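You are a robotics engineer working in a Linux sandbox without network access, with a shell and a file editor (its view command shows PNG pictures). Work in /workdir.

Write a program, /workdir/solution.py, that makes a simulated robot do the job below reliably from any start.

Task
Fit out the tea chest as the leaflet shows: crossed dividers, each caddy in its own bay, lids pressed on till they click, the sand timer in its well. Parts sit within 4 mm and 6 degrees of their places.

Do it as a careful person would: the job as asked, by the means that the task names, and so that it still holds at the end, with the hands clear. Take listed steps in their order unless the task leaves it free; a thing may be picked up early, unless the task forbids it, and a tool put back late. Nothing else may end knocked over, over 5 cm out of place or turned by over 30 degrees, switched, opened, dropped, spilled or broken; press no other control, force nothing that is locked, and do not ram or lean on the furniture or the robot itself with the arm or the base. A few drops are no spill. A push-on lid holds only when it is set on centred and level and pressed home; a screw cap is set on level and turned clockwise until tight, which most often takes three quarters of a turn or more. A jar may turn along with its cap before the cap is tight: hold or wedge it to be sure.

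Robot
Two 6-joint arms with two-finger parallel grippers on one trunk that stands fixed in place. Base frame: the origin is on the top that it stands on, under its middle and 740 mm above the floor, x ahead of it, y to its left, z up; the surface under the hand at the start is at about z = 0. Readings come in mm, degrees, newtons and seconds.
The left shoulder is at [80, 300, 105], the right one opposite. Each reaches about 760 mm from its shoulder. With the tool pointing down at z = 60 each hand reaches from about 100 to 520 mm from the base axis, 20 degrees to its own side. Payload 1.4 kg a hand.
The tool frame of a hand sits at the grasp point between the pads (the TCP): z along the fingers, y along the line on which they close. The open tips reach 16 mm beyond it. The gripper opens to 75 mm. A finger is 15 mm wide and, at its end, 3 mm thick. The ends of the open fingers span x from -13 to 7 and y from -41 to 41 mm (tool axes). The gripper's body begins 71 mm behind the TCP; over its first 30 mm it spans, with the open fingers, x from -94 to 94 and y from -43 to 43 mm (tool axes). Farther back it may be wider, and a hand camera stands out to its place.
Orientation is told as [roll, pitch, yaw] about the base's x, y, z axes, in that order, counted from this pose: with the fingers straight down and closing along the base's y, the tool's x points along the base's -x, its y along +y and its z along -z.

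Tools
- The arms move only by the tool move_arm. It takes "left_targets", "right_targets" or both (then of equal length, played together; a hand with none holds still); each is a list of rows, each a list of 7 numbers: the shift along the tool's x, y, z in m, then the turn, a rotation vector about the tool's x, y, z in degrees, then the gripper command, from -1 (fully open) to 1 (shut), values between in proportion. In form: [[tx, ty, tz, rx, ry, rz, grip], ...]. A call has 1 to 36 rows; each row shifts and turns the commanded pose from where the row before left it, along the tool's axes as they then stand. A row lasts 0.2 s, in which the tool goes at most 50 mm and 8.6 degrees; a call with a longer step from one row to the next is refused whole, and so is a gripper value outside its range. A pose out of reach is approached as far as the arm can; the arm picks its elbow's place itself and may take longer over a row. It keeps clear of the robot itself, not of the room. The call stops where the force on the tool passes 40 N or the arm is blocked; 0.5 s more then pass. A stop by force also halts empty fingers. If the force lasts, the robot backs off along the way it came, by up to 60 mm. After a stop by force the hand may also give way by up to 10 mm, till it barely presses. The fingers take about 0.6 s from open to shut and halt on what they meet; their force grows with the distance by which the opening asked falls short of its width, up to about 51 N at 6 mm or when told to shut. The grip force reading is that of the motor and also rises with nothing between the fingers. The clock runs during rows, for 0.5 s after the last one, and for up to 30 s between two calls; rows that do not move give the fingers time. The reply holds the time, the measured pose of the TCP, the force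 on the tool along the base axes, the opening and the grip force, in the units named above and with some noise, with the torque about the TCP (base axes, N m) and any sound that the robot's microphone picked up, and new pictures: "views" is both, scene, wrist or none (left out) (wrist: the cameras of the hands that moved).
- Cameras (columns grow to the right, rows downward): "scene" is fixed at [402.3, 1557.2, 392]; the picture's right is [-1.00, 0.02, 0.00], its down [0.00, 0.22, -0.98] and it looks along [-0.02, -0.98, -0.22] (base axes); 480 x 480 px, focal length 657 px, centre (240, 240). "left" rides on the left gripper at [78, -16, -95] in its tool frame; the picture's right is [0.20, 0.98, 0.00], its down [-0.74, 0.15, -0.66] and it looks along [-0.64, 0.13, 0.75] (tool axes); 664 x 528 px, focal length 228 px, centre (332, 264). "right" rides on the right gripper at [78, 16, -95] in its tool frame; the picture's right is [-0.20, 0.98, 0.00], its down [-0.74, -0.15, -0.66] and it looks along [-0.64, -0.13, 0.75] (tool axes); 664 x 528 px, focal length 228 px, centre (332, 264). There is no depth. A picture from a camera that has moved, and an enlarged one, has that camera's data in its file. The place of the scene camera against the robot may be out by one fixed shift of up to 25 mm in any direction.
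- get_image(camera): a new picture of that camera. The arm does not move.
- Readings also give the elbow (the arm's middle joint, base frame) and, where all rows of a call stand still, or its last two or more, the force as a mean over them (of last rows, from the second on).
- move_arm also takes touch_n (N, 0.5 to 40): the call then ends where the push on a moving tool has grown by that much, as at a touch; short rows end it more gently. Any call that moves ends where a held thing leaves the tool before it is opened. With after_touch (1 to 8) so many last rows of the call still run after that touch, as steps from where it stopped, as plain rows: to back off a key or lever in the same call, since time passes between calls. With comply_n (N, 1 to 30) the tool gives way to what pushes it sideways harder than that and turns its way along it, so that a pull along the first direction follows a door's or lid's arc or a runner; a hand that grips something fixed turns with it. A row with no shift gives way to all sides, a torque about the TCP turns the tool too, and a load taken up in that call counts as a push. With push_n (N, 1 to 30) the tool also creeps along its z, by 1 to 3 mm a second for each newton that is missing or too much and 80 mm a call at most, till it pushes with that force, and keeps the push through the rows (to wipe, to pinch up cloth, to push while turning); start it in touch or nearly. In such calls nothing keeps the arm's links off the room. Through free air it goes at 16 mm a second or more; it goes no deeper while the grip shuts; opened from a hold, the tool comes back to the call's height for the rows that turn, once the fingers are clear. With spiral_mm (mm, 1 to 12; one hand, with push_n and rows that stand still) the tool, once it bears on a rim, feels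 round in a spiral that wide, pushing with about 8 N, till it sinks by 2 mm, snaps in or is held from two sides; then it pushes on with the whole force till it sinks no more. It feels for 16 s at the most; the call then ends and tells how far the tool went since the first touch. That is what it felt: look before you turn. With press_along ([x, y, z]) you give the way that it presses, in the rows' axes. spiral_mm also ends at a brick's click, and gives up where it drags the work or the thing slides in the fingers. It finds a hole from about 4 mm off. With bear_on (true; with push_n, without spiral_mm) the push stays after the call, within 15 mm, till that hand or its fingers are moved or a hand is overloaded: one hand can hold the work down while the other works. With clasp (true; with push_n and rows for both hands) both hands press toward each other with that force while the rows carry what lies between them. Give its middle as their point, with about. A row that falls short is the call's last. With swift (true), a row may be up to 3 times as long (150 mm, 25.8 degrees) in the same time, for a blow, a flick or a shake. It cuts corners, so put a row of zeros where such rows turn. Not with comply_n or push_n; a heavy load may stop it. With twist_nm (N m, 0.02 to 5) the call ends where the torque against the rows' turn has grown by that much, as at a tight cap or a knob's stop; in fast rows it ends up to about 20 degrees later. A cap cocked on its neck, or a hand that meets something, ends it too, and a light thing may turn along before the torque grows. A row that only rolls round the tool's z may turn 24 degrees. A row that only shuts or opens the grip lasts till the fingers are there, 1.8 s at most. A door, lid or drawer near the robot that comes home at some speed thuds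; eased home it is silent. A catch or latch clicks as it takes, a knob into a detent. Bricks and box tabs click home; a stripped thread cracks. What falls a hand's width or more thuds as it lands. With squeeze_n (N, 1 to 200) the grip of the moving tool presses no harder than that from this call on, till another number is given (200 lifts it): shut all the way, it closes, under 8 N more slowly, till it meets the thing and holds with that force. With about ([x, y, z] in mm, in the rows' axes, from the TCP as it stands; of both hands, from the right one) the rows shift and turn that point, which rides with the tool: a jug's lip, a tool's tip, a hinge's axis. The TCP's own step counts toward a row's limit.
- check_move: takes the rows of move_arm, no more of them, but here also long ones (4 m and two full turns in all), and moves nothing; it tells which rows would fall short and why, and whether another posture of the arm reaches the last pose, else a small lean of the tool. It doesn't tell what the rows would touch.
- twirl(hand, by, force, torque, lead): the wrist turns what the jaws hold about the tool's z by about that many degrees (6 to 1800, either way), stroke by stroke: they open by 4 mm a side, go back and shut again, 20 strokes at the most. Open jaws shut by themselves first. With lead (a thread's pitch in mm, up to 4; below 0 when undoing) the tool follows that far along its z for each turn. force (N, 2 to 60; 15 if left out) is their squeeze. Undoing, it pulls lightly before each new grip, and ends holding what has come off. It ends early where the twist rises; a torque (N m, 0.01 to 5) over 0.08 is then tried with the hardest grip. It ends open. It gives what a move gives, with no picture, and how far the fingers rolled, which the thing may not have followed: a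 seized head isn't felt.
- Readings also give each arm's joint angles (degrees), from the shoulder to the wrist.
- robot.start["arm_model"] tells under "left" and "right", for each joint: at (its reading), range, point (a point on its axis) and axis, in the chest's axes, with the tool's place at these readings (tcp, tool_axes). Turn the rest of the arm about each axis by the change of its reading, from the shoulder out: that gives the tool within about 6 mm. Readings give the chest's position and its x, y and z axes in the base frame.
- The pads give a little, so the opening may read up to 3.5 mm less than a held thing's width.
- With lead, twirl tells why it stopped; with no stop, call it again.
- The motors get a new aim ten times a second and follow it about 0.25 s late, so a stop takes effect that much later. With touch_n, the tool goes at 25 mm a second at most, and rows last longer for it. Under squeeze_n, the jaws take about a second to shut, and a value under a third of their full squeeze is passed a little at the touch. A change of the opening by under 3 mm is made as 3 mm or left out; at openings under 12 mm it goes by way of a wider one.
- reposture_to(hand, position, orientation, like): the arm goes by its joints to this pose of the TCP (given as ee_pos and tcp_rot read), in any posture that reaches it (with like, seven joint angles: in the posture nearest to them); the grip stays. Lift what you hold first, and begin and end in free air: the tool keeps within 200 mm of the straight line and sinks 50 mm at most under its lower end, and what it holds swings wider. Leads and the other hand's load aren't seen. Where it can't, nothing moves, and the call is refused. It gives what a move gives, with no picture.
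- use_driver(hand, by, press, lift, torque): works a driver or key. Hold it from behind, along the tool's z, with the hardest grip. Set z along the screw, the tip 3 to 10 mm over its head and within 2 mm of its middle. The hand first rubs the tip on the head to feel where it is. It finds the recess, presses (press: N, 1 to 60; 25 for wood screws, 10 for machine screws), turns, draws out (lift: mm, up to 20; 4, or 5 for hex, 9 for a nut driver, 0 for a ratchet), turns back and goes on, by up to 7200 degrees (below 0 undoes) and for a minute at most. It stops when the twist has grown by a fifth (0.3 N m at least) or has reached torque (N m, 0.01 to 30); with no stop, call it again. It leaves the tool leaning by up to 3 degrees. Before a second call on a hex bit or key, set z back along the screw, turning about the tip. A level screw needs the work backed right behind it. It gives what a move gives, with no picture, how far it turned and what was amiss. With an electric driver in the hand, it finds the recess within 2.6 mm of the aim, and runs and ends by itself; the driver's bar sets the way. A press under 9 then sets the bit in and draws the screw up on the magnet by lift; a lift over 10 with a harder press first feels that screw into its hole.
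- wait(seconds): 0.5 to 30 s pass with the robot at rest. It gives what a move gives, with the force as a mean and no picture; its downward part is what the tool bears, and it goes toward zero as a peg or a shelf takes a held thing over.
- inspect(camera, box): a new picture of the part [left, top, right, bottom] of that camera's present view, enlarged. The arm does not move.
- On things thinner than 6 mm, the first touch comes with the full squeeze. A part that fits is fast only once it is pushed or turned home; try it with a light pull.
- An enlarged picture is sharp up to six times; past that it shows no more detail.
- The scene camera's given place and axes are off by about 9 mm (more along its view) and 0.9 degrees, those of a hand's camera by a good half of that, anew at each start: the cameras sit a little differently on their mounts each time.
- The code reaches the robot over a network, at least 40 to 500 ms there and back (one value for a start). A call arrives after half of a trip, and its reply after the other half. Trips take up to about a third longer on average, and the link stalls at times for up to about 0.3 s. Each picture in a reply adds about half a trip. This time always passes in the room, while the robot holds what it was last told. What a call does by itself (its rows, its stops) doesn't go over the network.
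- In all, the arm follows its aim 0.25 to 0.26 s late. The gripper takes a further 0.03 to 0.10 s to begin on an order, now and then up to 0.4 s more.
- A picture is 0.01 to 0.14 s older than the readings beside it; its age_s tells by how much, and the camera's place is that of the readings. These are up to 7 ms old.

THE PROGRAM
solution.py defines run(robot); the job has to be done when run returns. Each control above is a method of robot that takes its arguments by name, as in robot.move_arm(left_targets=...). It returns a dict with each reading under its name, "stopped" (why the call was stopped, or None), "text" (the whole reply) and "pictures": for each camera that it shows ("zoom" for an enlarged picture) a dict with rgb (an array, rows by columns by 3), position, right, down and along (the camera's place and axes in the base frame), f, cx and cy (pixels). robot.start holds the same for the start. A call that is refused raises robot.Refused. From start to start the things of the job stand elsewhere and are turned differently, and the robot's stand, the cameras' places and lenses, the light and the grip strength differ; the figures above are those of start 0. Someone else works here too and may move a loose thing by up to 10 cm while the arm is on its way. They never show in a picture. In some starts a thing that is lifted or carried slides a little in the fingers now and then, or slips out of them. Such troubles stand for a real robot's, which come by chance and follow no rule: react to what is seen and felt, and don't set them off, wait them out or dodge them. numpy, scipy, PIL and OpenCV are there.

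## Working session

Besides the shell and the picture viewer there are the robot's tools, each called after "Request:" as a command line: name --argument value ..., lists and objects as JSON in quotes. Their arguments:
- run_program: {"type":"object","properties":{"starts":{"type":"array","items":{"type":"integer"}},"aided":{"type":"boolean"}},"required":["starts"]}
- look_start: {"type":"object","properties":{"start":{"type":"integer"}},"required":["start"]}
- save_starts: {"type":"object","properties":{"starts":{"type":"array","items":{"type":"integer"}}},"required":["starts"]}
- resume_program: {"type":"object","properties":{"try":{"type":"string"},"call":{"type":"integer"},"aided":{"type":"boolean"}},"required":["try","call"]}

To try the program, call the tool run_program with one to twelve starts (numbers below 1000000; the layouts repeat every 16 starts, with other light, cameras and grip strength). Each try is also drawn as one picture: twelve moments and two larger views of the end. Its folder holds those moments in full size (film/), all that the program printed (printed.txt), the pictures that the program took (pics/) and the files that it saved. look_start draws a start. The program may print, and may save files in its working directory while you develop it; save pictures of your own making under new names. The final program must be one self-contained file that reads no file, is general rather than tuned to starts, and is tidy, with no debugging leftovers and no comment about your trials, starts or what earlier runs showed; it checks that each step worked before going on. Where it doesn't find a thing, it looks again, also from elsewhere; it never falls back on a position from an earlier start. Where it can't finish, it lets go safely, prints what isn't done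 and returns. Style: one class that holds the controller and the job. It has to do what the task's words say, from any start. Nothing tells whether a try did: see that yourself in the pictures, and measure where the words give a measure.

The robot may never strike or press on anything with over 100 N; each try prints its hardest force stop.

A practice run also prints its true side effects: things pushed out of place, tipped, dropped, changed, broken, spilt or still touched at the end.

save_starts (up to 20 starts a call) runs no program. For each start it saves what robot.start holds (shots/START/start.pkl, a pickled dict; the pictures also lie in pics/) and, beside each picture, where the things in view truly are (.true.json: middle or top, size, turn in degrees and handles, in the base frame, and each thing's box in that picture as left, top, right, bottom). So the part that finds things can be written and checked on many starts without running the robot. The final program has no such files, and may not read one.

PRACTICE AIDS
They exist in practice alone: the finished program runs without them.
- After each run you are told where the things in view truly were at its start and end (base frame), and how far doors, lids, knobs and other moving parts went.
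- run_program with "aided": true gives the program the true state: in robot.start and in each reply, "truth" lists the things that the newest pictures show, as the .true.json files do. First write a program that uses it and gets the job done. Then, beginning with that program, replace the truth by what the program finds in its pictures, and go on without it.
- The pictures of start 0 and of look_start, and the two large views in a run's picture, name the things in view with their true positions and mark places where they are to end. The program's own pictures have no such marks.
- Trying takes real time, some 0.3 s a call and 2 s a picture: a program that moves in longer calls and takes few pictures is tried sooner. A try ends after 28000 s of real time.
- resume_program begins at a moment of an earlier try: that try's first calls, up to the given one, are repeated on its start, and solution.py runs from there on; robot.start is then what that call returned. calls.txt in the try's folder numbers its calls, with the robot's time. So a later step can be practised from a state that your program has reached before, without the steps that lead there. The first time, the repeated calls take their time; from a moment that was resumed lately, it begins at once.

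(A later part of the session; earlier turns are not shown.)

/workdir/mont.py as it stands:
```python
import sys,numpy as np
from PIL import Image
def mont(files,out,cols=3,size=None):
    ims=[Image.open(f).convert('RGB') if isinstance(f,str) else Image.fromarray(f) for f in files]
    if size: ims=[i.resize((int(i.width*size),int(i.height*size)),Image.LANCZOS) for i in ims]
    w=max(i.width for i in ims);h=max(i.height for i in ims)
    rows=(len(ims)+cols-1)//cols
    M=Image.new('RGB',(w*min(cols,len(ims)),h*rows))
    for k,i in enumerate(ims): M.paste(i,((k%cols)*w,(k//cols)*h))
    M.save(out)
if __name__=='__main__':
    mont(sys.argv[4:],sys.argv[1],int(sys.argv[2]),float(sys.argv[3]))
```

Request:
run_program --starts '[11]'

```text
start 11: the program ran to its end; ended at 69 s after 94 calls; force stops 0; side effects: none; picture: runs/005_start11/film.png
truly, at the start (base frame, mm): tea chest middle [378.0, 146.0, 26.0], turned -41.0 degrees; pale divider middle [408.0, 411.0, 30.0], turned -29.0 degrees; dark divider middle [383.0, 365.0, 30.0], turned -29.0 degrees; tea caddy middle [329.0, -18.0, 37.0], turned 42.0 degrees; tea caddy middle [241.0, 55.0, 37.0], turned 33.0 degrees; tea caddy middle [257.0, 303.0, 37.0], turned 86.0 degrees; tea caddy middle [159.0, -7.0, 37.0], turned -75.0 degrees; sand timer middle [119.0, 166.0, 39.0], turned -125.0 degrees; caddy lid middle [778.0, 351.0, 14.0], turned -19.0 degrees; caddy lid middle [567.0, 313.0, 14.0], turned 87.0 degrees; caddy lid middle [592.0, 578.0, 14.0], turned 123.0 degrees; caddy lid middle [672.0, 515.0, 14.0], turned 39.0 degrees; divider stand middle [396.0, 388.0, 10.0], turned -119.0 degrees; leaflet middle [538.0, -46.0, 133.0], turned -135.0 degrees
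truly, at the end (base frame, mm): tea chest middle [378.0, 146.0, 26.0], turned -41.0 degrees; pale divider middle [408.0, 411.0, 30.0], turned -29.0 degrees; dark divider middle [383.0, 365.0, 30.0], turned -29.0 degrees; tea caddy middle [329.0, -18.0, 37.0], turned 42.0 degrees; tea caddy middle [241.0, 55.0, 37.0], turned 33.0 degrees; tea caddy middle [257.0, 303.0, 37.0], turned 86.0 degrees; tea caddy middle [159.0, -7.0, 37.0], turned -75.0 degrees; sand timer middle [119.0, 166.0, 39.0], turned -125.0 degrees; caddy lid middle [778.0, 351.0, 14.0], turned -19.0 degrees; caddy lid middle [567.0, 313.0, 14.0], turned 87.0 degrees; caddy lid middle [592.0, 578.0, 14.0], turned 123.0 degrees; caddy lid middle [672.0, 515.0, 14.0], turned 39.0 degrees; divider stand middle [396.0, 388.0, 10.0], turned -119.0 degrees; leaflet middle [538.0, -46.0, 133.0], turned -135.0 degrees
```

```bash
cd /workdir && R=runs/005_start11; grep -v '^right_\|^chest' $R/log.txt | sed 's/None//; s/, /,/g' | cut -c1-900; python3 mont.py v/a.png 3 1 $R/{p4,p5,p6,p7,p23}.png $(ls $R/pics/*zoom.png | tail -3 | head -1)
```

```text
zero 1.8 [399.4,296.6,129.5] [-0.5,-0.4,0.5] [0.2,-0.5,-0.3] [0.2,24.8,0.0,73.2,81.6,89.5,0.7]  0.37
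clock: 1.8
left_ee_pos: [399.4,296.6,129.5]
left_tcp_rot: [-0.5,-0.4,0.5]
left_wrist_force: [0.2,-0.5,-0.3]
left_mean force: [-0.96,-0.04,-0.07]
left_ft_torque: [-0.04,-0.01,0.0]
left_opening: 74.9
left_grasp_force: 0.1
left_joint angles: [0.2,24.8,0.0,73.2,81.6,89.5,0.7]
left_elbow: [191.0,299.1,345.2]
left joints allow a turn about the tool's z of: [120.0,-120.0]
zero 2.8 [399.4,296.6,129.5] [-0.5,-0.4,0.5] [-0.4,0.5,-0.7] [0.2,24.8,0.0,73.2,81.6,89.5,0.7]  0.39
zero 3.8 [399.4,296.6,129.5] [-0.5,-0.4,0.5] [-0.3,-0.6,0.0] [0.2,24.8,0.0,73.2,81.6,89.5,0.7]  0.38
zero 4.7 [399.4,296.6,129.5] [-0.5,-0.4,0.5] [-0.9,-0.3,0.2] [0.2,24.8,0.0,73.2,81.6,89.5,0.7]  0.38
ax0 1 5.5 [398.2,296.8,128.8] [-0.5,-0.2,0.5] [2.1,-0.4,1.0] [0.2,24.7,0.0,73.5,81.6,89.5,0.7]  0.34
ax0 1 6.3 [398.1,296.8,128.8] [-0.5,-0.2,0.5] [2.5,0.9,1.0] [0.2,24.7,0.0,73.6,81.6,89.5,0.7]  0.4
ax0 1 7.1 [396.3,296.7,128.5] [-0.5,0.0,0.5] [3.1,-0.2,1.0] [0.2,24.4,0.0,74.0,81.6,89.5,0.7]  0.31
ax0 1 7.8 [394.8,296.5,128.5] [-0.5,0.1,0.5] [2.3,0.3,0.9] [0.2,24.2,0.0,74.4,81.5,89.5,0.7]  0.31
ax0 1 8.6 [393.8,296.3,129.0] [-0.5,0.1,0.5] [3.2,-0.7,0.7] [0.3,23.9,0.0,74.7,81.5,89.5,0.7]  0.31
ax0 1 9.4 [392.9,296.4,129.1] [-0.5,0.1,0.5] [2.3,-0.6,0.6] [0.3,23.7,0.0,75.0,81.4,89.5,0.7]  0.32
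ax0 1 10.2 [391.7,296.5,128.5] [-0.5,0.1,0.5] [2.1,0.4,0.3] [0.2,23.4,0.0,75.5,81.2,89.5,0.7]  0.31
ax0 1 10.9 [390.5,296.6,128.3] [-0.5,0.2,0.5] [2.8,-0.2,-0.3] [0.3,23.2,0.0,75.9,81.1,89.5,0.7]  0.32
ax0 -1 11.7 [391.8,296.2,129.4] [-0.5,-0.1,0.5] [-0.1,0.0,-0.2] [0.3,23.2,0.0,75.5,81.2,89.5,0.7]  0.41
ax0 -1 12.6 [393.6,296.1,130.8] [-0.5,-0.5,0.5] [-2.2,-0.4,-2.3] [0.3,23.3,0.0,75.0,81.2,89.5,0.8]  0.35
ax0 -1 13.3 [394.0,296.3,130.3] [-0.5,-0.5,0.5] [-3.3,0.0,-1.3] [0.2,23.4,0.0,75.0,81.1,89.5,0.7]  0.32
ax0 -1 14.1 [395.0,296.8,130.8] [-0.5,-0.6,0.5] [-2.0,0.1,-1.3] [0.2,23.5,0.0,74.7,81.2,89.5,0.7]  0.32
ax0 -1 14.9 [395.6,296.6,130.2] [-0.5,-0.6,0.5] [-2.5,0.1,-0.9] [0.2,23.7,0.0,74.6,81.2,89.5,0.7]  0.31
ax0 -1 15.7 [396.8,296.3,129.7] [-0.5,-0.6,0.5] [-2.8,-0.8,-0.4] [0.3,24.0,0.0,74.3,81.2,89.5,0.8]  0.33
ax0 -1 16.4 [398.1,296.6,130.2] [-0.5,-0.7,0.5] [-1.9,0.3,-1.4] [0.2,24.2,0.0,73.9,81.2,89.5,0.7]  0.31
ax0 -1 17.2 [399.7,296.6,129.5] [-0.5,-0.7,0.5] [-2.7,0.3,-1.4] [0.2,24.5,0.0,73.5,81.2,89.5,0.7]  0.41
ax1 1 18.0 [399.9,297.0,129.5] [-0.5,-0.7,0.6] [-1.7,-0.7,0.1] [0.2,24.6,0.0,73.4,81.3,89.5,0.7]  0.3
ax1 1 18.8 [399.9,298.4,130.0] [-0.5,-0.7,0.8] [-2.1,0.0,-0.4] [0.0,24.6,0.0,73.3,81.4,89.5,0.7]  0.31
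ax1 1 19.5 [400.1,298.7,129.8] [-0.5,-0.7,0.8] [-2.3,0.6,-1.3] [-0.1,24.7,0.0,73.2,81.4,89.5,0.7]  0.3
ax1 1 20.3 [400.5,299.6,130.2] [-0.5,-0.8,1.0] [-0.5,-0.6,0.6] [-0.3,24.7,0.0,73.1,81.4,89.5,0.7]  0.31
ax1 1 21.1 [400.3,300.9,130.3] [-0.5,-0.8,1.0] [-1.1,0.8,0.2] [-0.5,24.7,0.0,73.1,81.4,89.5,0.5]  0.31
ax1 1 21.9 [399.7,301.6,129.6] [-0.5,-0.6,1.0] [-0.1,0.3,-0.1] [-0.6,24.7,0.0,73.3,81.4,89.5,0.4]  0.31
ax1 1 22.6 [399.7,302.7,129.8] [-0.5,-0.6,1.0] [-0.1,-0.4,-0.5] [-0.7,24.7,0.0,73.3,81.4,89.5,0.2]  0.41
ax1 1 23.4 [399.9,304.0,130.1] [-0.5,-0.7,1.0] [-2.9,-0.4,-0.5] [-1.0,24.7,0.0,73.2,81.5,89.5,0.0]  0.31
ax1 -1 24.2 [400.7,303.7,130.3] [-0.5,-0.7,0.9] [-1.9,1.4,-1.3] [-0.9,24.8,0.0,72.9,81.5,89.5,0.0]  0.32
ax1 -1 24.9 [400.6,303.0,130.4] [-0.5,-0.7,0.8] [-0.9,-0.8,1.3] [-0.8,24.8,0.0,73.0,81.5,89.5,0.0]  0.31
ax1 -1 25.8 [400.2,301.7,129.8] [-0.5,-0.6,0.6] [1.4,0.2,1.2] [-0.5,24.8,0.0,73.1,81.5,89.5,0.1]  0.35
ax1 -1 26.6 [400.4,300.7,129.9] [-0.5,-0.6,0.5] [0.0,0.2,0.3] [-0.4,24.8,0.0,73.1,81.5,89.5,0.1]  0.33
ax1 -1 27.4 [400.3,299.6,129.9] [-0.5,-0.6,0.3] [0.6,0.4,0.4] [-0.2,24.8,0.0,73.1,81.5,89.5,0.1]  0.32
ax1 -1 28.1 [400.1,298.7,129.8] [-0.5,-0.6,0.2] [-1.8,0.7,-2.1] [0.0,24.8,0.0,73.1,81.5,89.5,0.1]  0.4
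ax1 -1 28.9 [399.9,297.3,130.2] [-0.5,-0.6,0.0] [1.6,0.9,1.5] [0.2,24.7,0.0,73.1,81.5,89.5,0.2]  0.32
ax1 -1 29.7 [400.2,296.6,129.8] [-0.5,-0.6,0.0] [0.5,1.2,0.4] [0.3,24.8,0.0,73.1,81.5,89.5,0.3]  0.31
ax2 1 30.4 [400.0,296.8,130.2] [-0.5,-0.6,0.0] [-1.7,-0.2,-0.3] [0.2,24.8,0.0,73.1,81.6,89.5,0.3]  0.31
ax2 1 31.2 [399.7,296.9,130.3] [-0.5,-0.5,0.1] [-0.6,-0.4,-0.2] [0.2,24.7,0.0,73.0,81.7,89.5,0.3]  0.33
ax2 1 32.0 [399.5,296.8,131.3] [-0.5,-0.5,0.1] [-0.6,0.3,-1.4] [0.2,24.7,0.0,72.8,81.9,89.5,0.3]  0.32
ax2 1 32.8 [400.5,296.6,133.6] [-0.5,-0.8,0.0] [-2.9,0.6,-0.6] [0.3,24.8,0.0,72.2,82.2,89.5,0.3]  0.31
ax2 1 33.5 [400.5,296.8,134.8] [-0.5,-0.8,0.0] [-3.0,0.5,-0.7] [0.2,24.8,0.0,71.9,82.5,89.5,0.3]  0.4
ax2 1 34.3 [400.1,296.9,136.0] [-0.5,-0.8,0.1] [-1.8,0.4,-1.6] [0.2,24.8,0.0,71.6,82.8,89.5,0.3]  0.3
ax2 1 35.1 [399.9,296.9,136.1] [-0.5,-0.7,0.1] [-2.7,0.9,-3.0] [0.2,24.8,0.0,71.6,82.9,89.5,0.3]  0.3
ax2 1 35.9 [400.2,296.9,138.5] [-0.5,-0.8,0.1] [-1.9,0.2,-1.5] [0.2,24.8,0.0,71.0,83.4,89.5,0.3]  0.31
ax2 -1 36.6 [398.9,296.9,137.3] [-0.5,-0.5,0.1] [1.2,0.6,0.4] [0.2,24.8,0.0,71.3,83.4,89.5,0.3]  0.3
ax2 -1 37.4 [398.9,297.2,137.3] [-0.5,-0.5,0.1] [0.3,0.7,0.2] [0.2,24.9,0.0,71.3,83.3,89.5,0.3]  0.3
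ax2 -1 38.2 [397.9,297.3,135.4] [-0.5,-0.1,0.1] [1.0,0.3,0.1] [0.2,24.8,0.0,71.8,83.2,89.5,0.3]  0.31
ax2 -1 39.0 [397.9,297.1,134.0] [-0.5,-0.1,0.1] [0.5,0.1,1.1] [0.2,24.8,0.0,72.1,82.9,89.5,0.3]  0.39
ax2 -1 39.7 [398.0,297.0,133.2] [-0.5,-0.1,0.1] [1.1,-0.2,0.1] [0.2,24.8,0.0,72.3,82.7,89.5,0.3]  0.3
ax2 -1 40.5 [398.4,297.0,132.7] [-0.5,-0.2,0.1] [1.0,0.5,1.0] [0.2,24.8,0.0,72.4,82.5,89.5,0.3]  0.3
ax2 -1 41.3 [398.3,297.3,130.7] [-0.5,-0.1,0.1] [1.1,0.2,0.5] [0.1,24.8,0.0,72.9,82.1,89.5,0.3]  0.32
ax2 -1 42.0 [398.8,297.1,130.3] [-0.5,-0.2,0.1] [0.3,-0.1,0.4] [0.2,24.9,0.0,73.0,82.0,89.5,0.3]  0.3
ax3 1 42.8 [398.4,297.7,129.3] [-0.6,-0.1,0.2] [2.1,0.4,0.1] [0.0,24.8,0.0,73.2,81.8,89.4,0.3]  0.31
ax3 1 43.6 [397.6,298.2,128.2] [-1.0,0.0,0.5] [2.3,0.3,1.2] [-0.2,24.8,0.0,73.6,81.6,89.0,0.3]  0.32
ax3 1 44.4 [397.7,297.4,128.4] [-1.5,0.0,0.6] [1.9,-0.6,0.0] [-0.3,24.8,0.0,73.6,81.6,88.5,0.2]  0.39
ax3 1 45.1 [397.7,297.7,128.4] [-2.0,0.0,0.8] [-0.3,0.0,-1.1] [-0.6,24.8,0.0,73.6,81.6,88.0,0.2]  0.31
ax3 1 45.9 [398.6,297.1,128.8] [-2.4,-0.1,0.8] [-1.2,0.2,-0.4] [-0.7,24.8,0.0,73.4,81.6,87.6,0.1]  0.31
ax3 -1 46.7 [398.3,297.8,128.6] [-2.5,-0.1,0.8] [-0.4,0.0,-1.3] [-0.9,24.8,0.0,73.4,81.7,87.5,-0.1]  0.32
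ax3 -1 47.5 [398.7,296.1,129.0] [-2.3,-0.2,0.4] [-0.4,-0.6,-0.4] [-0.4,24.8,0.0,73.3,81.7,87.7,0.0]  0.32
ax3 -1 48.3 [398.8,296.1,129.0] [-2.1,-0.2,0.4] [2.3,0.7,0.6] [-0.4,24.8,0.0,73.3,81.6,87.9,0.0]  0.32
ax3 -1 49.0 [399.4,296.0,129.6] [-1.5,-0.4,0.1] [-1.1,0.2,-0.7] [-0.1,24.8,0.0,73.1,81.7,88.5,0.0]  0.31
ax3 -1 49.8 [398.5,296.7,128.9] [-1.1,-0.2,0.0] [3.1,0.2,0.5] [0.0,24.8,0.0,73.4,81.6,88.9,0.1]  0.4
ax4 1 50.6 [399.8,296.7,129.5] [-1.0,-0.3,0.1] [-2.4,0.9,-0.7] [0.1,25.0,0.0,72.8,81.9,89.0,0.1]  0.32
ax4 1 51.6 [399.4,296.6,129.1] [-1.0,0.1,0.1] [-3.1,0.1,-0.7] [0.1,25.3,0.0,72.6,82.2,89.0,0.2]  0.4
ax4 1 52.4 [399.7,296.2,129.8] [-0.8,0.6,0.1] [-3.1,-0.1,-0.7] [0.2,25.9,0.0,71.7,83.0,89.2,0.3]  0.37
ax4 1 53.2 [400.3,296.4,129.4] [-0.8,1.0,0.1] [-2.0,-0.1,-1.0] [0.2,26.4,0.0,71.1,83.5,89.2,0.3]  0.32
ax4 1 54.0 [399.7,296.3,129.3] [-0.8,1.4,0.1] [-1.7,0.3,-0.7] [0.2,26.8,0.0,70.7,84.0,89.2,0.3]  0.32
ax4 -1 54.8 [399.3,296.2,129.6] [-0.8,1.6,0.1] [-2.7,0.2,-0.4] [0.2,26.9,0.0,70.5,84.2,89.2,0.4]  0.31
ax4 -1 55.5 [398.0,296.6,128.7] [-0.8,1.7,0.2] [2.3,0.4,0.8] [0.1,26.6,0.0,71.2,83.9,89.2,0.3]  0.41
ax4 -1 56.3 [397.7,296.4,128.8] [-0.8,1.3,0.2] [1.9,0.1,1.0] [0.2,26.1,0.0,71.8,83.4,89.2,0.4]  0.31
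ax4 -1 57.1 [397.7,296.3,128.9] [-0.8,0.9,0.2] [0.3,0.7,0.2] [0.2,25.7,0.0,72.3,82.9,89.2,0.4]  0.3
ax4 -1 58.0 [398.4,296.4,128.2] [-0.8,0.4,0.2] [2.8,0.5,0.3] [0.2,25.4,0.0,72.8,82.2,89.2,0.4]  0.35
ax5 1 58.7 [398.7,296.2,128.3] [-0.8,0.2,0.1] [1.3,-0.4,0.1] [0.2,25.2,0.0,73.0,82.0,89.2,0.3]  0.3
ax5 1 59.5 [398.8,295.9,128.5] [-0.8,0.2,0.0] [0.6,0.1,-0.8] [0.2,25.2,0.0,72.9,82.1,89.2,0.3]  0.3
ax5 1 60.3 [398.7,296.3,128.5] [-0.8,0.2,-0.3] [2.4,0.3,0.1] [0.2,25.2,0.0,72.9,82.0,89.2,-0.1]  0.3
ax5 1 61.0 [398.1,295.7,128.6] [-0.8,0.2,-0.7] [3.0,-1.1,1.0] [0.4,25.1,0.0,73.2,82.0,89.2,-0.4]  0.4
ax5 1 61.8 [398.1,296.4,128.2] [-0.8,0.2,-1.1] [-0.5,0.4,-0.6] [0.3,25.1,0.0,73.1,82.0,89.2,-0.8]  0.3
ax5 -1 62.6 [398.1,296.5,128.2] [-0.8,0.2,-1.2] [0.7,-0.1,-0.7] [0.3,25.1,0.0,73.1,82.0,89.2,-0.9]  0.3
ax5 -1 63.4 [398.6,296.6,128.6] [-0.8,0.1,-1.1] [-0.6,-0.4,-0.2] [0.3,25.1,0.0,73.0,82.0,89.2,-0.8]  0.31
ax5 -1 64.1 [398.5,296.7,128.7] [-0.8,0.1,-1.0] [2.4,0.6,0.9] [0.2,25.1,0.0,73.0,82.0,89.2,-0.8]  0.32
ax5 -1 64.9 [398.5,296.9,128.7] [-0.8,0.1,-0.6] [0.2,-0.4,-0.2] [0.2,25.1,0.0,73.0,82.0,89.2,-0.4]  0.32
ax5 -1 65.7 [398.6,296.3,128.7] [-0.8,0.1,-0.1] [1.0,-0.3,0.0] [0.2,25.1,0.0,73.0,82.0,89.2,0.1]  0.32
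{'stopped': ,'text': 'left hand would fall short: row 1 (row 1: joint 4 at its end (1 is at the shoulder); short by 157.0 mm and 0.0 degrees; no clear posture reaches the last pose from here; it does with the tool turned by [0.0,-30.0,0.0] degrees about the base axes)','left hand would fall short': 'row 1 (row 1: joint 4 at its end (1 is at the shoulder); short by 157.0 mm and 0.0 degrees; no clear posture reaches the last pose from here; it does with the tool turned by [0.0,-30.0,0.0] degrees about the base axes)','pictures': {}}
{'stopped': ,'text': 'left hand would fall short: row 1,2 (row 1: joint 4 at its end (1 is at the shoulder); short by 25.0 mm and 0.0 degrees; no clear posture reaches the last pose from here; it does with the tool turned by [0.0,-15.0,0.0] degrees about the base axes)','left hand would fall short': 'row 1,2 (row 1: joint 4 at its end (1 is at the shoulder); short by 25.0 mm and 0.0 degrees; no clear posture reaches the last pose from here; it does with the tool turned by [0.0,-15.0,0.0] degrees about the base axes)','pictures': {}}
clock: 67.4
left_ee_pos: [398.6,296.6,128.7]
left_tcp_rot: [-0.8,0.1,-0.1]
left_wrist_force: [1.5,0.0,0.4]
left_mean force: [1.73,-0.15,0.4]
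left_ft_torque: [0.01,0.0,-0.01]
left_opening: 74.9
left_grasp_force: 0.1
left_joint angles: [0.2,25.1,0.0,73.0,82.0,89.2,0.1]
left_elbow: [192.1,300.0,343.9]
shut 68.6 [398.6,296.7,128.7] [-0.8,0.1,0.0] [1.4,-0.6,-0.2] [0.1,25.1,0.0,73.0,82.0,89.2,0.1]  0.92
clock: 68.6
left_ee_pos: [398.6,296.7,128.7]
left_tcp_rot: [-0.8,0.1,0.0]
left_wrist_force: [1.4,-0.6,-0.2]
left_mean force: [2.04,0.43,0.22]
left_ft_torque: [-0.01,0.03,-0.03]
left_opening: 0.0
left_grasp_force: 39.0
left_joint angles: [0.1,25.1,0.0,73.0,82.0,89.2,0.1]
left_elbow: [192.1,300.0,343.9]
left joints allow a turn about the tool's z of: [120.0,-120.0]
2.64 times; it has an f,cx and cy of its own (528,664,3) 0.3627583980560303
2.00 times; it has an f,cx and cy of its own (528,664,3)
1.44 times; it has an f,cx and cy of its own (528,664,3)
```

View /workdir/v/a.png

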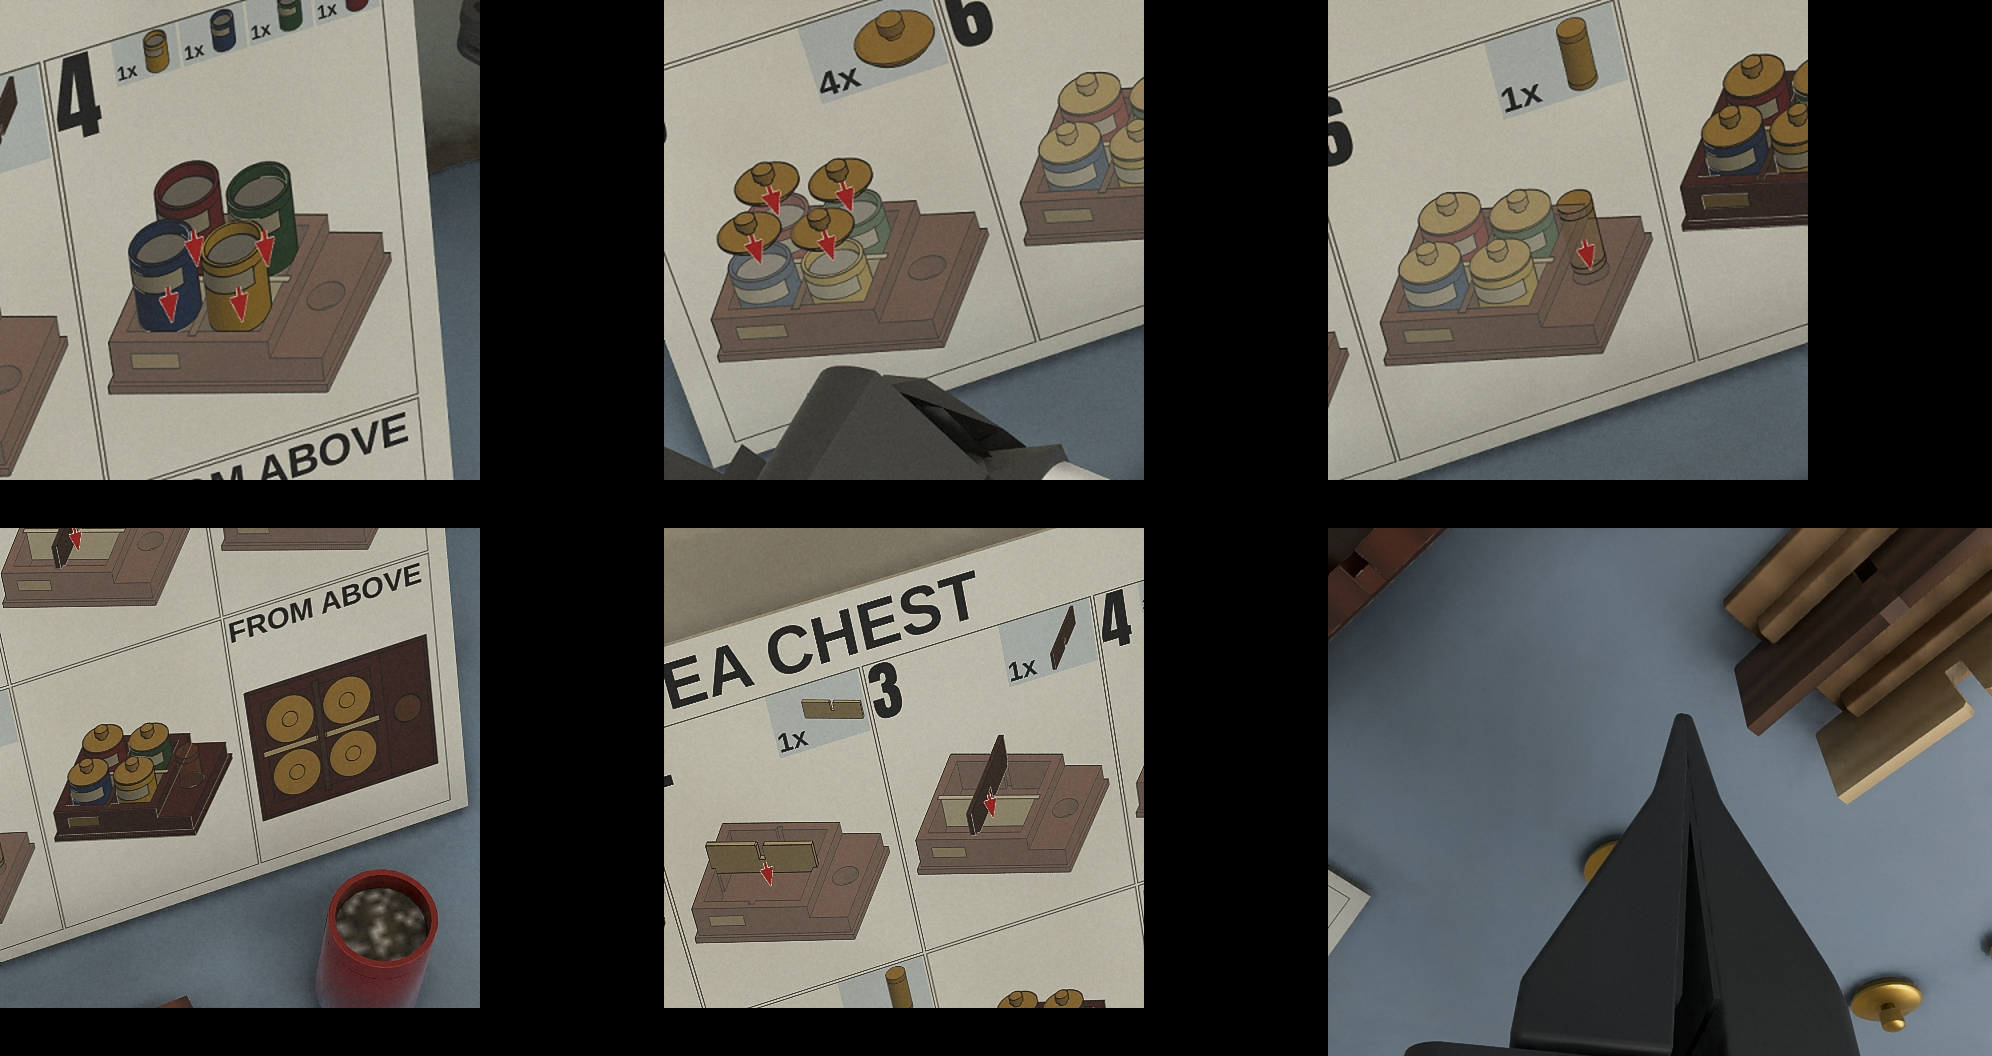

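```bash
cd /workdir && df -h . | tail -1 && cat > kin.py <<'E'
import numpy as np
from scipy.spatial.transform import Rotation as Rot
DOWN=np.diag([-1.,1,-1])
SIGN={'left':-1,'right':1}
def rot(axis,deg):
    return Rot.from_euler(axis,deg,degrees=True).as_matrix()
def pose(R=np.eye(3),p=(0,0,0)):
    T=np.eye(4);T[:3,:3]=R;T[:3,3]=p;return T
inv=np.linalg.inv
def base(h): return np.array([60.,-300.*SIGN[h],105.])
def joints(o,h):
    j=o[h+'_joint angles'];s=SIGN[h]
    return np.array([s*j[0],j[1],j[3],j[4],-s*(j[5]-90),-s*j[6]])
def read(o,h):
    return pose(rot('xyz',o[h+'_tcp_rot'])@DOWN,o[h+'_ee_pos'])
G=[20,264,252.24,13.76,74,44,166.3,0]
def fk(q,h,G=G):
    T=pose(rot('z',q[0]),base(h))@pose(rot('y',q[1]),(G[0],0,0))@pose(rot('y',q[2]-G[3]),(0,0,G[1]))@pose(rot('y',q[3]+G[3]-180),(0,0,G[2]))
    return T@pose(rot('x',q[4]),(G[7],0,-G[4]))@pose(rot('z',q[5]))@pose(DOWN,(-G[5],0,-G[6]))
def ik(T,h):
    C=T[:3,3]-T[:3,:3]@(G[5],0,G[6])-base(h)
    a1=np.degrees(np.arctan2(C[1],C[0]))
    ph,a5,a6=Rot.from_matrix(rot('z',-a1)@T[:3,:3]@DOWN).as_euler('YXZ',degrees=True)
    r=np.hypot(C[0],C[1])-G[0]+G[4]*np.sin(np.radians(ph));z=C[2]+G[4]*np.cos(np.radians(ph))
    c=(r*r+z*z-G[1]**2-G[2]**2)/(2*G[1]*G[2])
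    if abs(c)>1: return None
    e=np.arccos(c)
    j2=np.degrees(np.arctan2(r,z)-np.arctan2(G[2]*np.sin(e),G[1]+G[2]*c));j4=np.degrees(e)+G[3]
    q=np.array([a1,j2,j4,ph+180-j2-j4,a5,a6])
    if np.any(q<[-145,-85,5,-86,-86,-116]) or np.any(q>[145,115,172,86,86,116]): return None
    return q
def campose(p):
    return pose(np.array([p['right'],p['down'],p['along']]).T,p['position'])
E
cat > rec.py <<'E'
import pickle, time
class Rec:
    def __init__(s,robot):
        s.r=robot;s.start=robot.start;s.Refused=robot.Refused;s.f=open('rec.pkl','wb');s.n=0;s.tag=None
        s.put('start',{},robot.start)
    def put(s,name,k,o):
        o=dict(o);o['pictures']={c:{a:b for a,b in p.items() if a!='rgb'} for c,p in o.get('pictures',{}).items()}
        pickle.dump(dict(n=s.n,name=name,args=k,out=o,tag=s.tag),s.f);s.f.flush();s.n+=1
    def __getattr__(s,name):
        def f(**k):
            o=getattr(s.r,name)(**k);s.put(name,k,o);return o
        return f
class Mv:
    def __init__(s,robot):
        s.r=robot;s.o=robot.start;s.cmd={h:read(s.o,h) for h in SIGN};s.g={h:-1 for h in SIGN}
    def path(s,h,Ts,**k):
        rows=[]
        for T in Ts:
            D=inv(s.cmd[h])@T;s.cmd[h]=T
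            rows.append([*(D[:3,3]/1000).tolist(),*Rot.from_matrix(D[:3,:3]).as_rotvec(degrees=True).tolist(),s.g[h]])
        for i in range(0,len(rows),36):
            s.o=s.r.move_arm(**{h+'_targets':rows[i:i+36]},**k)
            if s.o['stopped']:
                print(s.o['stopped']);s.cmd[h]=read(s.o,h);break
        return s.o
    def goq(s,h,q,**k):
        q0=joints(s.o,h);n=int(np.abs(q-q0).sum()/7)+2
        return s.path(h,[fk(q0+(q-q0)*t,h) for t in np.linspace(0,1,n+1)[1:]]+[fk(q,h)],**k)
    def line(s,h,T,step=15,**k):
        A=s.cmd[h];w=Rot.from_matrix(A[:3,:3].T@T[:3,:3]).as_rotvec()
        n=int(max(np.linalg.norm(T[:3,3]-A[:3,3])/step,np.degrees(np.linalg.norm(w))/6))+1
        return s.path(h,[pose(A[:3,:3]@Rot.from_rotvec(w*t).as_matrix(),A[:3,3]+t*(T[:3,3]-A[:3,3])) for t in np.linspace(0,1,n+1)[1:]],**k)
    def zoom(s,X,r):
        p=s.r.start['pictures']['scene'];d=np.array(X)-p['position'];z=d@p['along']
        u,v,r=p['cx']+p['f']*(d@p['right'])/z, p['cy']+p['f']*(d@p['down'])/z, max(30,r*p['f']/z)
        return s.r.inspect(camera='scene',box=[int(max(0,u-r)),int(max(0,v-r)),int(min(480,u+r)),int(min(480,v+r))])
E
cat > e1.py <<'E'
def run(robot):
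    robot=Rec(robot);m=Mv(robot)
    c=np.array([t for t in robot.start['truth'] if t['name']=='tea chest'][0]['centre'])
    h='left' if c[1]>0 else 'right'
    oh='right' if h=='left' else 'left'
    M=inv(read(m.o,h))@campose(m.o['pictures'][h])
    rng=np.random.default_rng(0)
    az=np.degrees(np.arctan2(*(c-base(h))[1::-1]))
    m.goq(oh,np.array([0,-30,110,80,0,0.]))
    robot.tag='near';n=0
    while n<24:
        R=rot('z',az)@rot('y',-rng.uniform(0,30))@rot('x',rng.uniform(-20,20))@rot('z',rng.uniform(-110,110))@DOWN
        d=np.array([rng.uniform(-.3,.3),rng.uniform(-.6,-.4),1]);d*=rng.uniform(200,320)/np.linalg.norm(d)
        T=pose(R,c-R@(M[:3,3]+M[:3,:3]@d))
        q=ik(T,h)
        if q is None or T[2,3]<135: continue
        m.goq(h,q,views='wrist');n+=1
    robot.tag='sweep'
    for a in (-100,-70,-40,-10,20,50):
        m.goq(h,np.array([-a*SIGN[h],-30,100,85,0,0.]),views='wrist')
    robot.tag='zoom'
    for t in robot.start['truth']:
        if t['name'] in('tea chest','divider stand','sand timer'):
            try: m.zoom(t['centre'],max(t['size'])*.7)
            except robot.Refused: pass
E
cat kin.py rec.py e1.py > solution.py
```

```text
/dev/vda        252G  1.6G   80G   2% /
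```

Request:
run_program --starts '[11,12,0,13]' --aided true

```text
start 11: the program ran to its end; ended at 175 s after 40 calls; force stops 0; side effects: none; picture: runs/006_start11/film.png
truly, at the start (base frame, mm): tea chest middle [378.0, 146.0, 26.0], turned -41.0 degrees; pale divider middle [408.0, 411.0, 30.0], turned -29.0 degrees; dark divider middle [383.0, 365.0, 30.0], turned -29.0 degrees; tea caddy middle [329.0, -18.0, 37.0], turned 42.0 degrees; tea caddy middle [241.0, 55.0, 37.0], turned 33.0 degrees; tea caddy middle [257.0, 303.0, 37.0], turned 86.0 degrees; tea caddy middle [159.0, -7.0, 37.0], turned -75.0 degrees; sand timer middle [119.0, 166.0, 39.0], turned -125.0 degrees; caddy lid middle [778.0, 351.0, 14.0], turned -19.0 degrees; caddy lid middle [567.0, 313.0, 14.0], turned 87.0 degrees; caddy lid middle [592.0, 578.0, 14.0], turned 123.0 degrees; caddy lid middle [672.0, 515.0, 14.0], turned 39.0 degrees; divider stand middle [396.0, 388.0, 10.0], turned -119.0 degrees; leaflet middle [538.0, -46.0, 133.0], turned -135.0 degrees
truly, at the end (base frame, mm): tea chest middle [378.0, 146.0, 26.0], turned -41.0 degrees; pale divider middle [408.0, 411.0, 30.0], turned -29.0 degrees; dark divider middle [383.0, 365.0, 30.0], turned -29.0 degrees; tea caddy middle [329.0, -18.0, 37.0], turned 42.0 degrees; tea caddy middle [241.0, 55.0, 37.0], turned 33.0 degrees; tea caddy middle [257.0, 303.0, 37.0], turned 86.0 degrees; tea caddy middle [159.0, -7.0, 37.0], turned -75.0 degrees; sand timer middle [119.0, 166.0, 39.0], turned -125.0 degrees; caddy lid middle [778.0, 351.0, 14.0], turned -19.0 degrees; caddy lid middle [567.0, 313.0, 14.0], turned 87.0 degrees; caddy lid middle [592.0, 578.0, 14.0], turned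 123.0 degrees; caddy lid middle [672.0, 515.0, 14.0], turned 39.0 degrees; divider stand middle [396.0, 388.0, 10.0], turned -119.0 degrees; leaflet middle [538.0, -46.0, 133.0], turned -135.0 degrees

start 12: the program ran to its end; ended at 179 s after 40 calls; force stops 0; side effects: none; picture: runs/006_start12/film.png
truly, at the start (base frame, mm): tea chest middle [365.0, -134.0, 26.0], turned 87.0 degrees; pale divider middle [236.0, 44.0, 30.0], turned 41.0 degrees; dark divider middle [270.0, 6.0, 30.0], turned 41.0 degrees; tea caddy middle [514.0, -248.0, 37.0], turned -13.0 degrees; tea caddy middle [586.0, -436.0, 37.0], turned -115.0 degrees; tea caddy middle [342.0, -433.0, 37.0], turned 99.0 degrees; tea caddy middle [629.0, -267.0, 37.0], turned 57.0 degrees; sand timer middle [468.0, -360.0, 39.0], turned -147.0 degrees; caddy lid middle [285.0, 145.0, 14.0], turned 140.0 degrees; caddy lid middle [86.0, 102.0, 14.0], turned -69.0 degrees; caddy lid middle [-14.0, 141.0, 14.0], turned -2.0 degrees; caddy lid middle [32.0, -149.0, 14.0], turned 36.0 degrees; divider stand middle [253.0, 25.0, 10.0], turned -49.0 degrees; leaflet middle [638.0, -36.0, 133.0], turned -47.0 degrees
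truly, at the end (base frame, mm): tea chest middle [365.0, -134.0, 26.0], turned 87.0 degrees; pale divider middle [236.0, 44.0, 30.0], turned 41.0 degrees; dark divider middle [270.0, 6.0, 30.0], turned 41.0 degrees; tea caddy middle [514.0, -248.0, 37.0], turned -13.0 degrees; tea caddy middle [586.0, -436.0, 37.0], turned -115.0 degrees; tea caddy middle [342.0, -433.0, 37.0], turned 99.0 degrees; tea caddy middle [629.0, -267.0, 37.0], turned 57.0 degrees; sand timer middle [468.0, -360.0, 39.0], turned -147.0 degrees; caddy lid middle [285.0, 145.0, 14.0], turned 140.0 degrees; caddy lid middle [86.0, 102.0, 14.0], turned -69.0 degrees; caddy lid middle [-14.0, 141.0, 14.0], turned -2.0 degrees; caddy lid middle [32.0, -149.0, 14.0], turned 36.0 degrees; divider stand middle [253.0, 25.0, 10.0], turned -49.0 degrees

start 0: the program ran to its end; ended at 177 s after 40 calls; force stops 0; side effects: none; picture: runs/006_start0/film.png
truly, at the start (base frame, mm): tea chest middle [379.0, 189.0, 26.0], turned -127.0 degrees; pale divider middle [559.0, 328.0, 30.0], turned -56.0 degrees; dark divider middle [516.0, 299.0, 30.0], turned -56.0 degrees; tea caddy middle [247.0, 308.0, 37.0], turned -170.0 degrees; tea caddy middle [174.0, 206.0, 37.0], turned 58.0 degrees; tea caddy middle [267.0, -2.0, 37.0], turned -145.0 degrees; tea caddy middle [213.0, 93.0, 37.0], turned 163.0 degrees; sand timer middle [136.0, -17.0, 39.0], turned 28.0 degrees; caddy lid middle [349.0, 409.0, 14.0], turned -52.0 degrees; caddy lid middle [642.0, 593.0, 14.0], turned 68.0 degrees; caddy lid middle [486.0, 459.0, 14.0], turned 160.0 degrees; caddy lid middle [465.0, 578.0, 14.0], turned -58.0 degrees; divider stand middle [537.0, 314.0, 10.0], turned -146.0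 degrees; leaflet middle [603.0, 70.0, 133.0], turned -124.0 degrees
truly, at the end (base frame, mm): tea chest middle [379.0, 189.0, 26.0], turned -127.0 degrees; pale divider middle [559.0, 328.0, 30.0], turned -56.0 degrees; dark divider middle [516.0, 299.0, 30.0], turned -56.0 degrees; tea caddy middle [247.0, 308.0, 37.0], turned -170.0 degrees; tea caddy middle [174.0, 206.0, 37.0], turned 58.0 degrees; tea caddy middle [267.0, -2.0, 37.0], turned -145.0 degrees; tea caddy middle [213.0, 93.0, 37.0], turned 163.0 degrees; sand timer middle [136.0, -17.0, 39.0], turned 28.0 degrees; caddy lid middle [349.0, 409.0, 14.0], turned -52.0 degrees; caddy lid middle [642.0, 593.0, 14.0], turned 68.0 degrees; caddy lid middle [486.0, 459.0, 14.0], turned 160.0 degrees; caddy lid middle [465.0, 578.0, 14.0], turned -58.0 degrees

start 13: the program ran to its end; ended at 187 s after 40 calls; force stops 0; side effects: none; picture: runs/006_start13/film.png
truly, at the start (base frame, mm): tea chest middle [350.0, -206.0, 26.0], turned 178.0 degrees; pale divider middle [315.0, -5.0, 30.0], turned 4.0 degrees; dark divider middle [318.0, -56.0, 30.0], turned 4.0 degrees; tea caddy middle [214.0, -494.0, 37.0], turned 49.0 degrees; tea caddy middle [339.0, -488.0, 37.0], turned 75.0 degrees; tea caddy middle [300.0, -344.0, 37.0], turned 172.0 degrees; tea caddy middle [545.0, -589.0, 37.0], turned 6.0 degrees; sand timer middle [428.0, -416.0, 39.0], turned -26.0 degrees; caddy lid middle [220.0, 159.0, 14.0], turned -90.0 degrees; caddy lid middle [327.0, 169.0, 14.0], turned 3.0 degrees; caddy lid middle [494.0, -68.0, 14.0], turned -147.0 degrees; caddy lid middle [170.0, -40.0, 14.0], turned -148.0 degrees; leaflet middle [660.0, -312.0, 133.0], turned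 -93.0 degrees; divider stand middle [316.0, -30.0, 10.0], turned -86.0 degrees
truly, at the end (base frame, mm): tea chest middle [350.0, -206.0, 26.0], turned 178.0 degrees; pale divider middle [315.0, -5.0, 30.0], turned 4.0 degrees; dark divider middle [318.0, -56.0, 30.0], turned 4.0 degrees; tea caddy middle [214.0, -494.0, 37.0], turned 49.0 degrees; tea caddy middle [339.0, -488.0, 37.0], turned 75.0 degrees; tea caddy middle [300.0, -344.0, 37.0], turned 172.0 degrees; tea caddy middle [545.0, -589.0, 37.0], turned 6.0 degrees; sand timer middle [428.0, -416.0, 39.0], turned -26.0 degrees; caddy lid middle [220.0, 159.0, 14.0], turned -90.0 degrees; caddy lid middle [327.0, 169.0, 14.0], turned 3.0 degrees; caddy lid middle [494.0, -68.0, 14.0], turned -147.0 degrees; divider stand middle [316.0, -30.0, 10.0], turned -86.0 degrees
```

```bash
cd /workdir && cat > ld.py <<'E'
import pickle,glob,numpy as np
from PIL import Image
def load(run,rgb=True):
    out=[]
    with open(f'runs/{run}/rec.pkl','rb') as f:
        while True:
            try: out.append(pickle.load(f))
            except EOFError: break
    files=sorted(glob.glob(f'runs/{run}/pics/*.png'));nums=sorted(set(int(x.split('/')[-1].split('_')[0]) for x in files));k=0
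    for r in out:
        if r['out']['pictures']:
            for c,p in r['out']['pictures'].items():
                p['file']=f'runs/{run}/pics/{nums[k]:03d}_{c}.png'
                if rgb: p['rgb']=np.array(Image.open(p['file']).convert('RGB'))
            k+=1
    return out
E
ls runs/006_start11/pics | tail -12 | xargs; python3 - <<'E'
from ld import *;from kin import *;from mont import mont
from scipy.optimize import least_squares
D=[]
for s,h in((11,'left'),(12,'right')):
    L=load(f'006_start{s}')
    D+=[(joints(r['out'],h),read(r['out'],h),h) for r in L if 'clock' in r['out']]
    Ms=np.array([inv(read(r['out'],h))@campose(r['out']['pictures'][h]) for r in L if h in r['out']['pictures']])
    print(Ms.mean(0).round(4),Ms.std(0).max())
def f(g): return np.concatenate([np.r_[(inv(T)@fk(q,h,g))[:3,3],Rot.from_matrix((inv(T)@fk(q,h,g))[:3,:3]).as_rotvec(degrees=True)] for q,T,h in D])
r=least_squares(f,G);print(r.x.round(2),r.fun.reshape(-1,6).std(0).round(2),f(G).reshape(-1,6).mean(0).round(2))
ims=[list(r['out']['pictures'].values())[0]['rgb'] for r in L[1:] if r['out']['pictures']]
mont(ims[:6]+ims[24:30],'v/a.png',4,.7)
E
```

```text
055_left.json 055_left.png 056_left.json 056_left.png 057_left.json 057_left.png 059_zoom.json 059_zoom.png 060_zoom.json 060_zoom.png 061_zoom.json 061_zoom.png
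[[ 2.03100e-01 -7.38200e-01 -6.43300e-01  7.70131e+01]
 [ 9.79200e-01  1.53500e-01  1.33000e-01 -1.51462e+01]
 [ 6.00000e-04 -6.56900e-01  7.54000e-01 -9.40379e+01]
 [ 0.00000e+00  0.00000e+00  0.00000e+00  1.00000e+00]] 0.15610843768787358
[[-2.02700e-01 -7.38400e-01 -6.43100e-01  7.77922e+01]
 [ 9.79200e-01 -1.52800e-01 -1.33300e-01  1.56636e+01]
 [ 1.00000e-04 -6.56800e-01  7.54100e-01 -9.46888e+01]
 [ 0.00000e+00  0.00000e+00  0.00000e+00  1.00000e+00]] 0.17952879092681534
[ 20.49 263.84 252.15  13.74  73.54  44.01 166.38  -0.36] [0.17 0.18 0.2  0.05 0.05 0.05] [-0.02 -0.02  0.02  0.    0.   -0.01]
```

View /workdir/v/a.png

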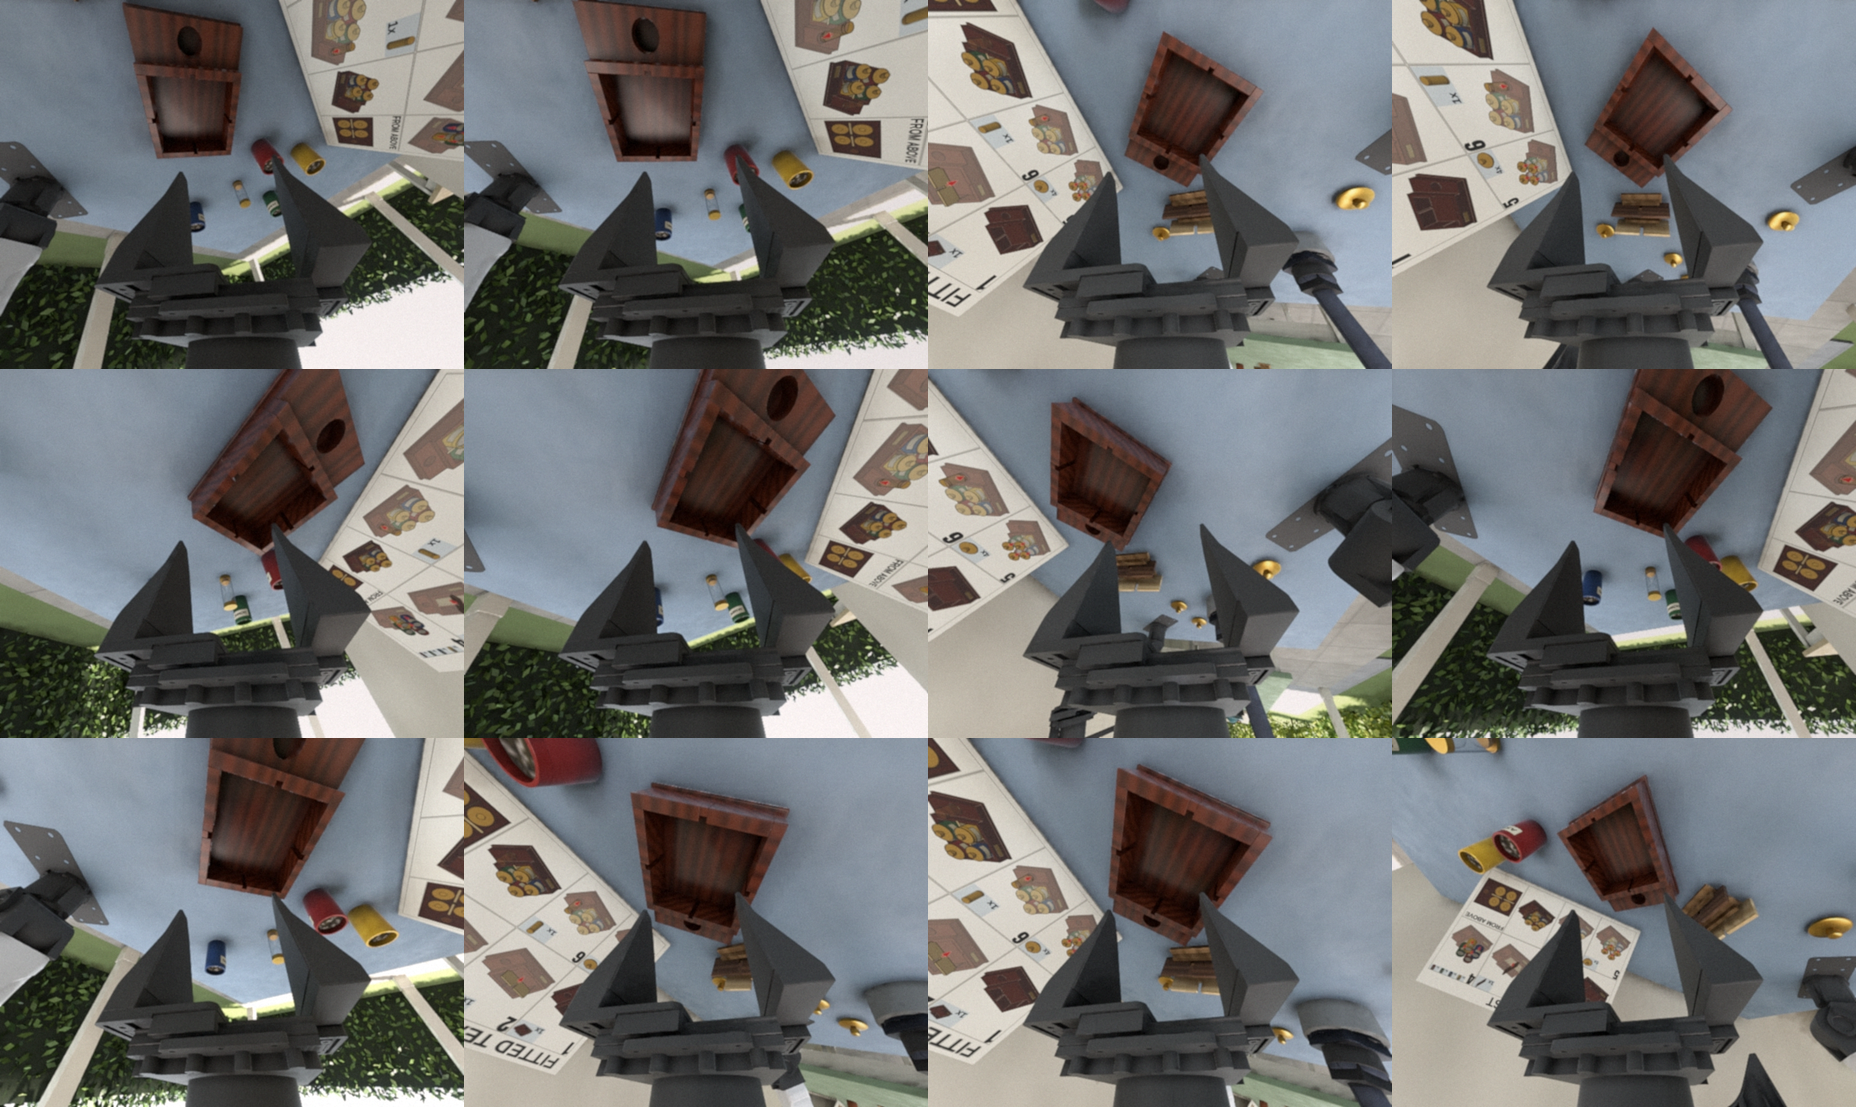

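```bash
cd /workdir && python3 - <<'E'
import pickle,os,cv2
from kin import *;from mont import mont
out=[]
for h in SIGN:
    ims=[];Ms=[]
    for i in sorted(int(x) for x in os.listdir('shots')):
        d=pickle.load(open(f'shots/{i}/start.pkl','rb'))
        ims.append(d['pictures'][h]['rgb']);Ms.append(inv(read(d,h))@campose(d['pictures'][h]))
    Ms=np.array(Ms);print(Ms.mean(0).round(3),Ms.std(0).round(3))
    out.append(np.clip(np.mean(ims,0)*1.5,0,255).astype('u1'))
    if h=='left': L=ims
mont(out,'v/a.png',2)
mont(L[:16],'v/b.png',4,.6)
E
```

```text
[[  0.203  -0.739  -0.643  76.874]
 [  0.979   0.153   0.133 -15.13 ]
 [ -0.     -0.657   0.754 -93.957]
 [  0.      0.      0.      1.   ]] [[0.001 0.001 0.001 0.554]
 [0.    0.001 0.001 0.213]
 [0.001 0.001 0.001 0.702]
 [0.    0.    0.    0.   ]]
[[ -0.203  -0.738  -0.643  77.841]
 [  0.979  -0.153  -0.133  15.657]
 [ -0.     -0.657   0.754 -94.578]
 [  0.      0.      0.      1.   ]] [[0.001 0.001 0.001 0.153]
 [0.    0.001 0.001 0.144]
 [0.001 0.001 0.001 0.146]
 [0.    0.    0.    0.   ]]
```

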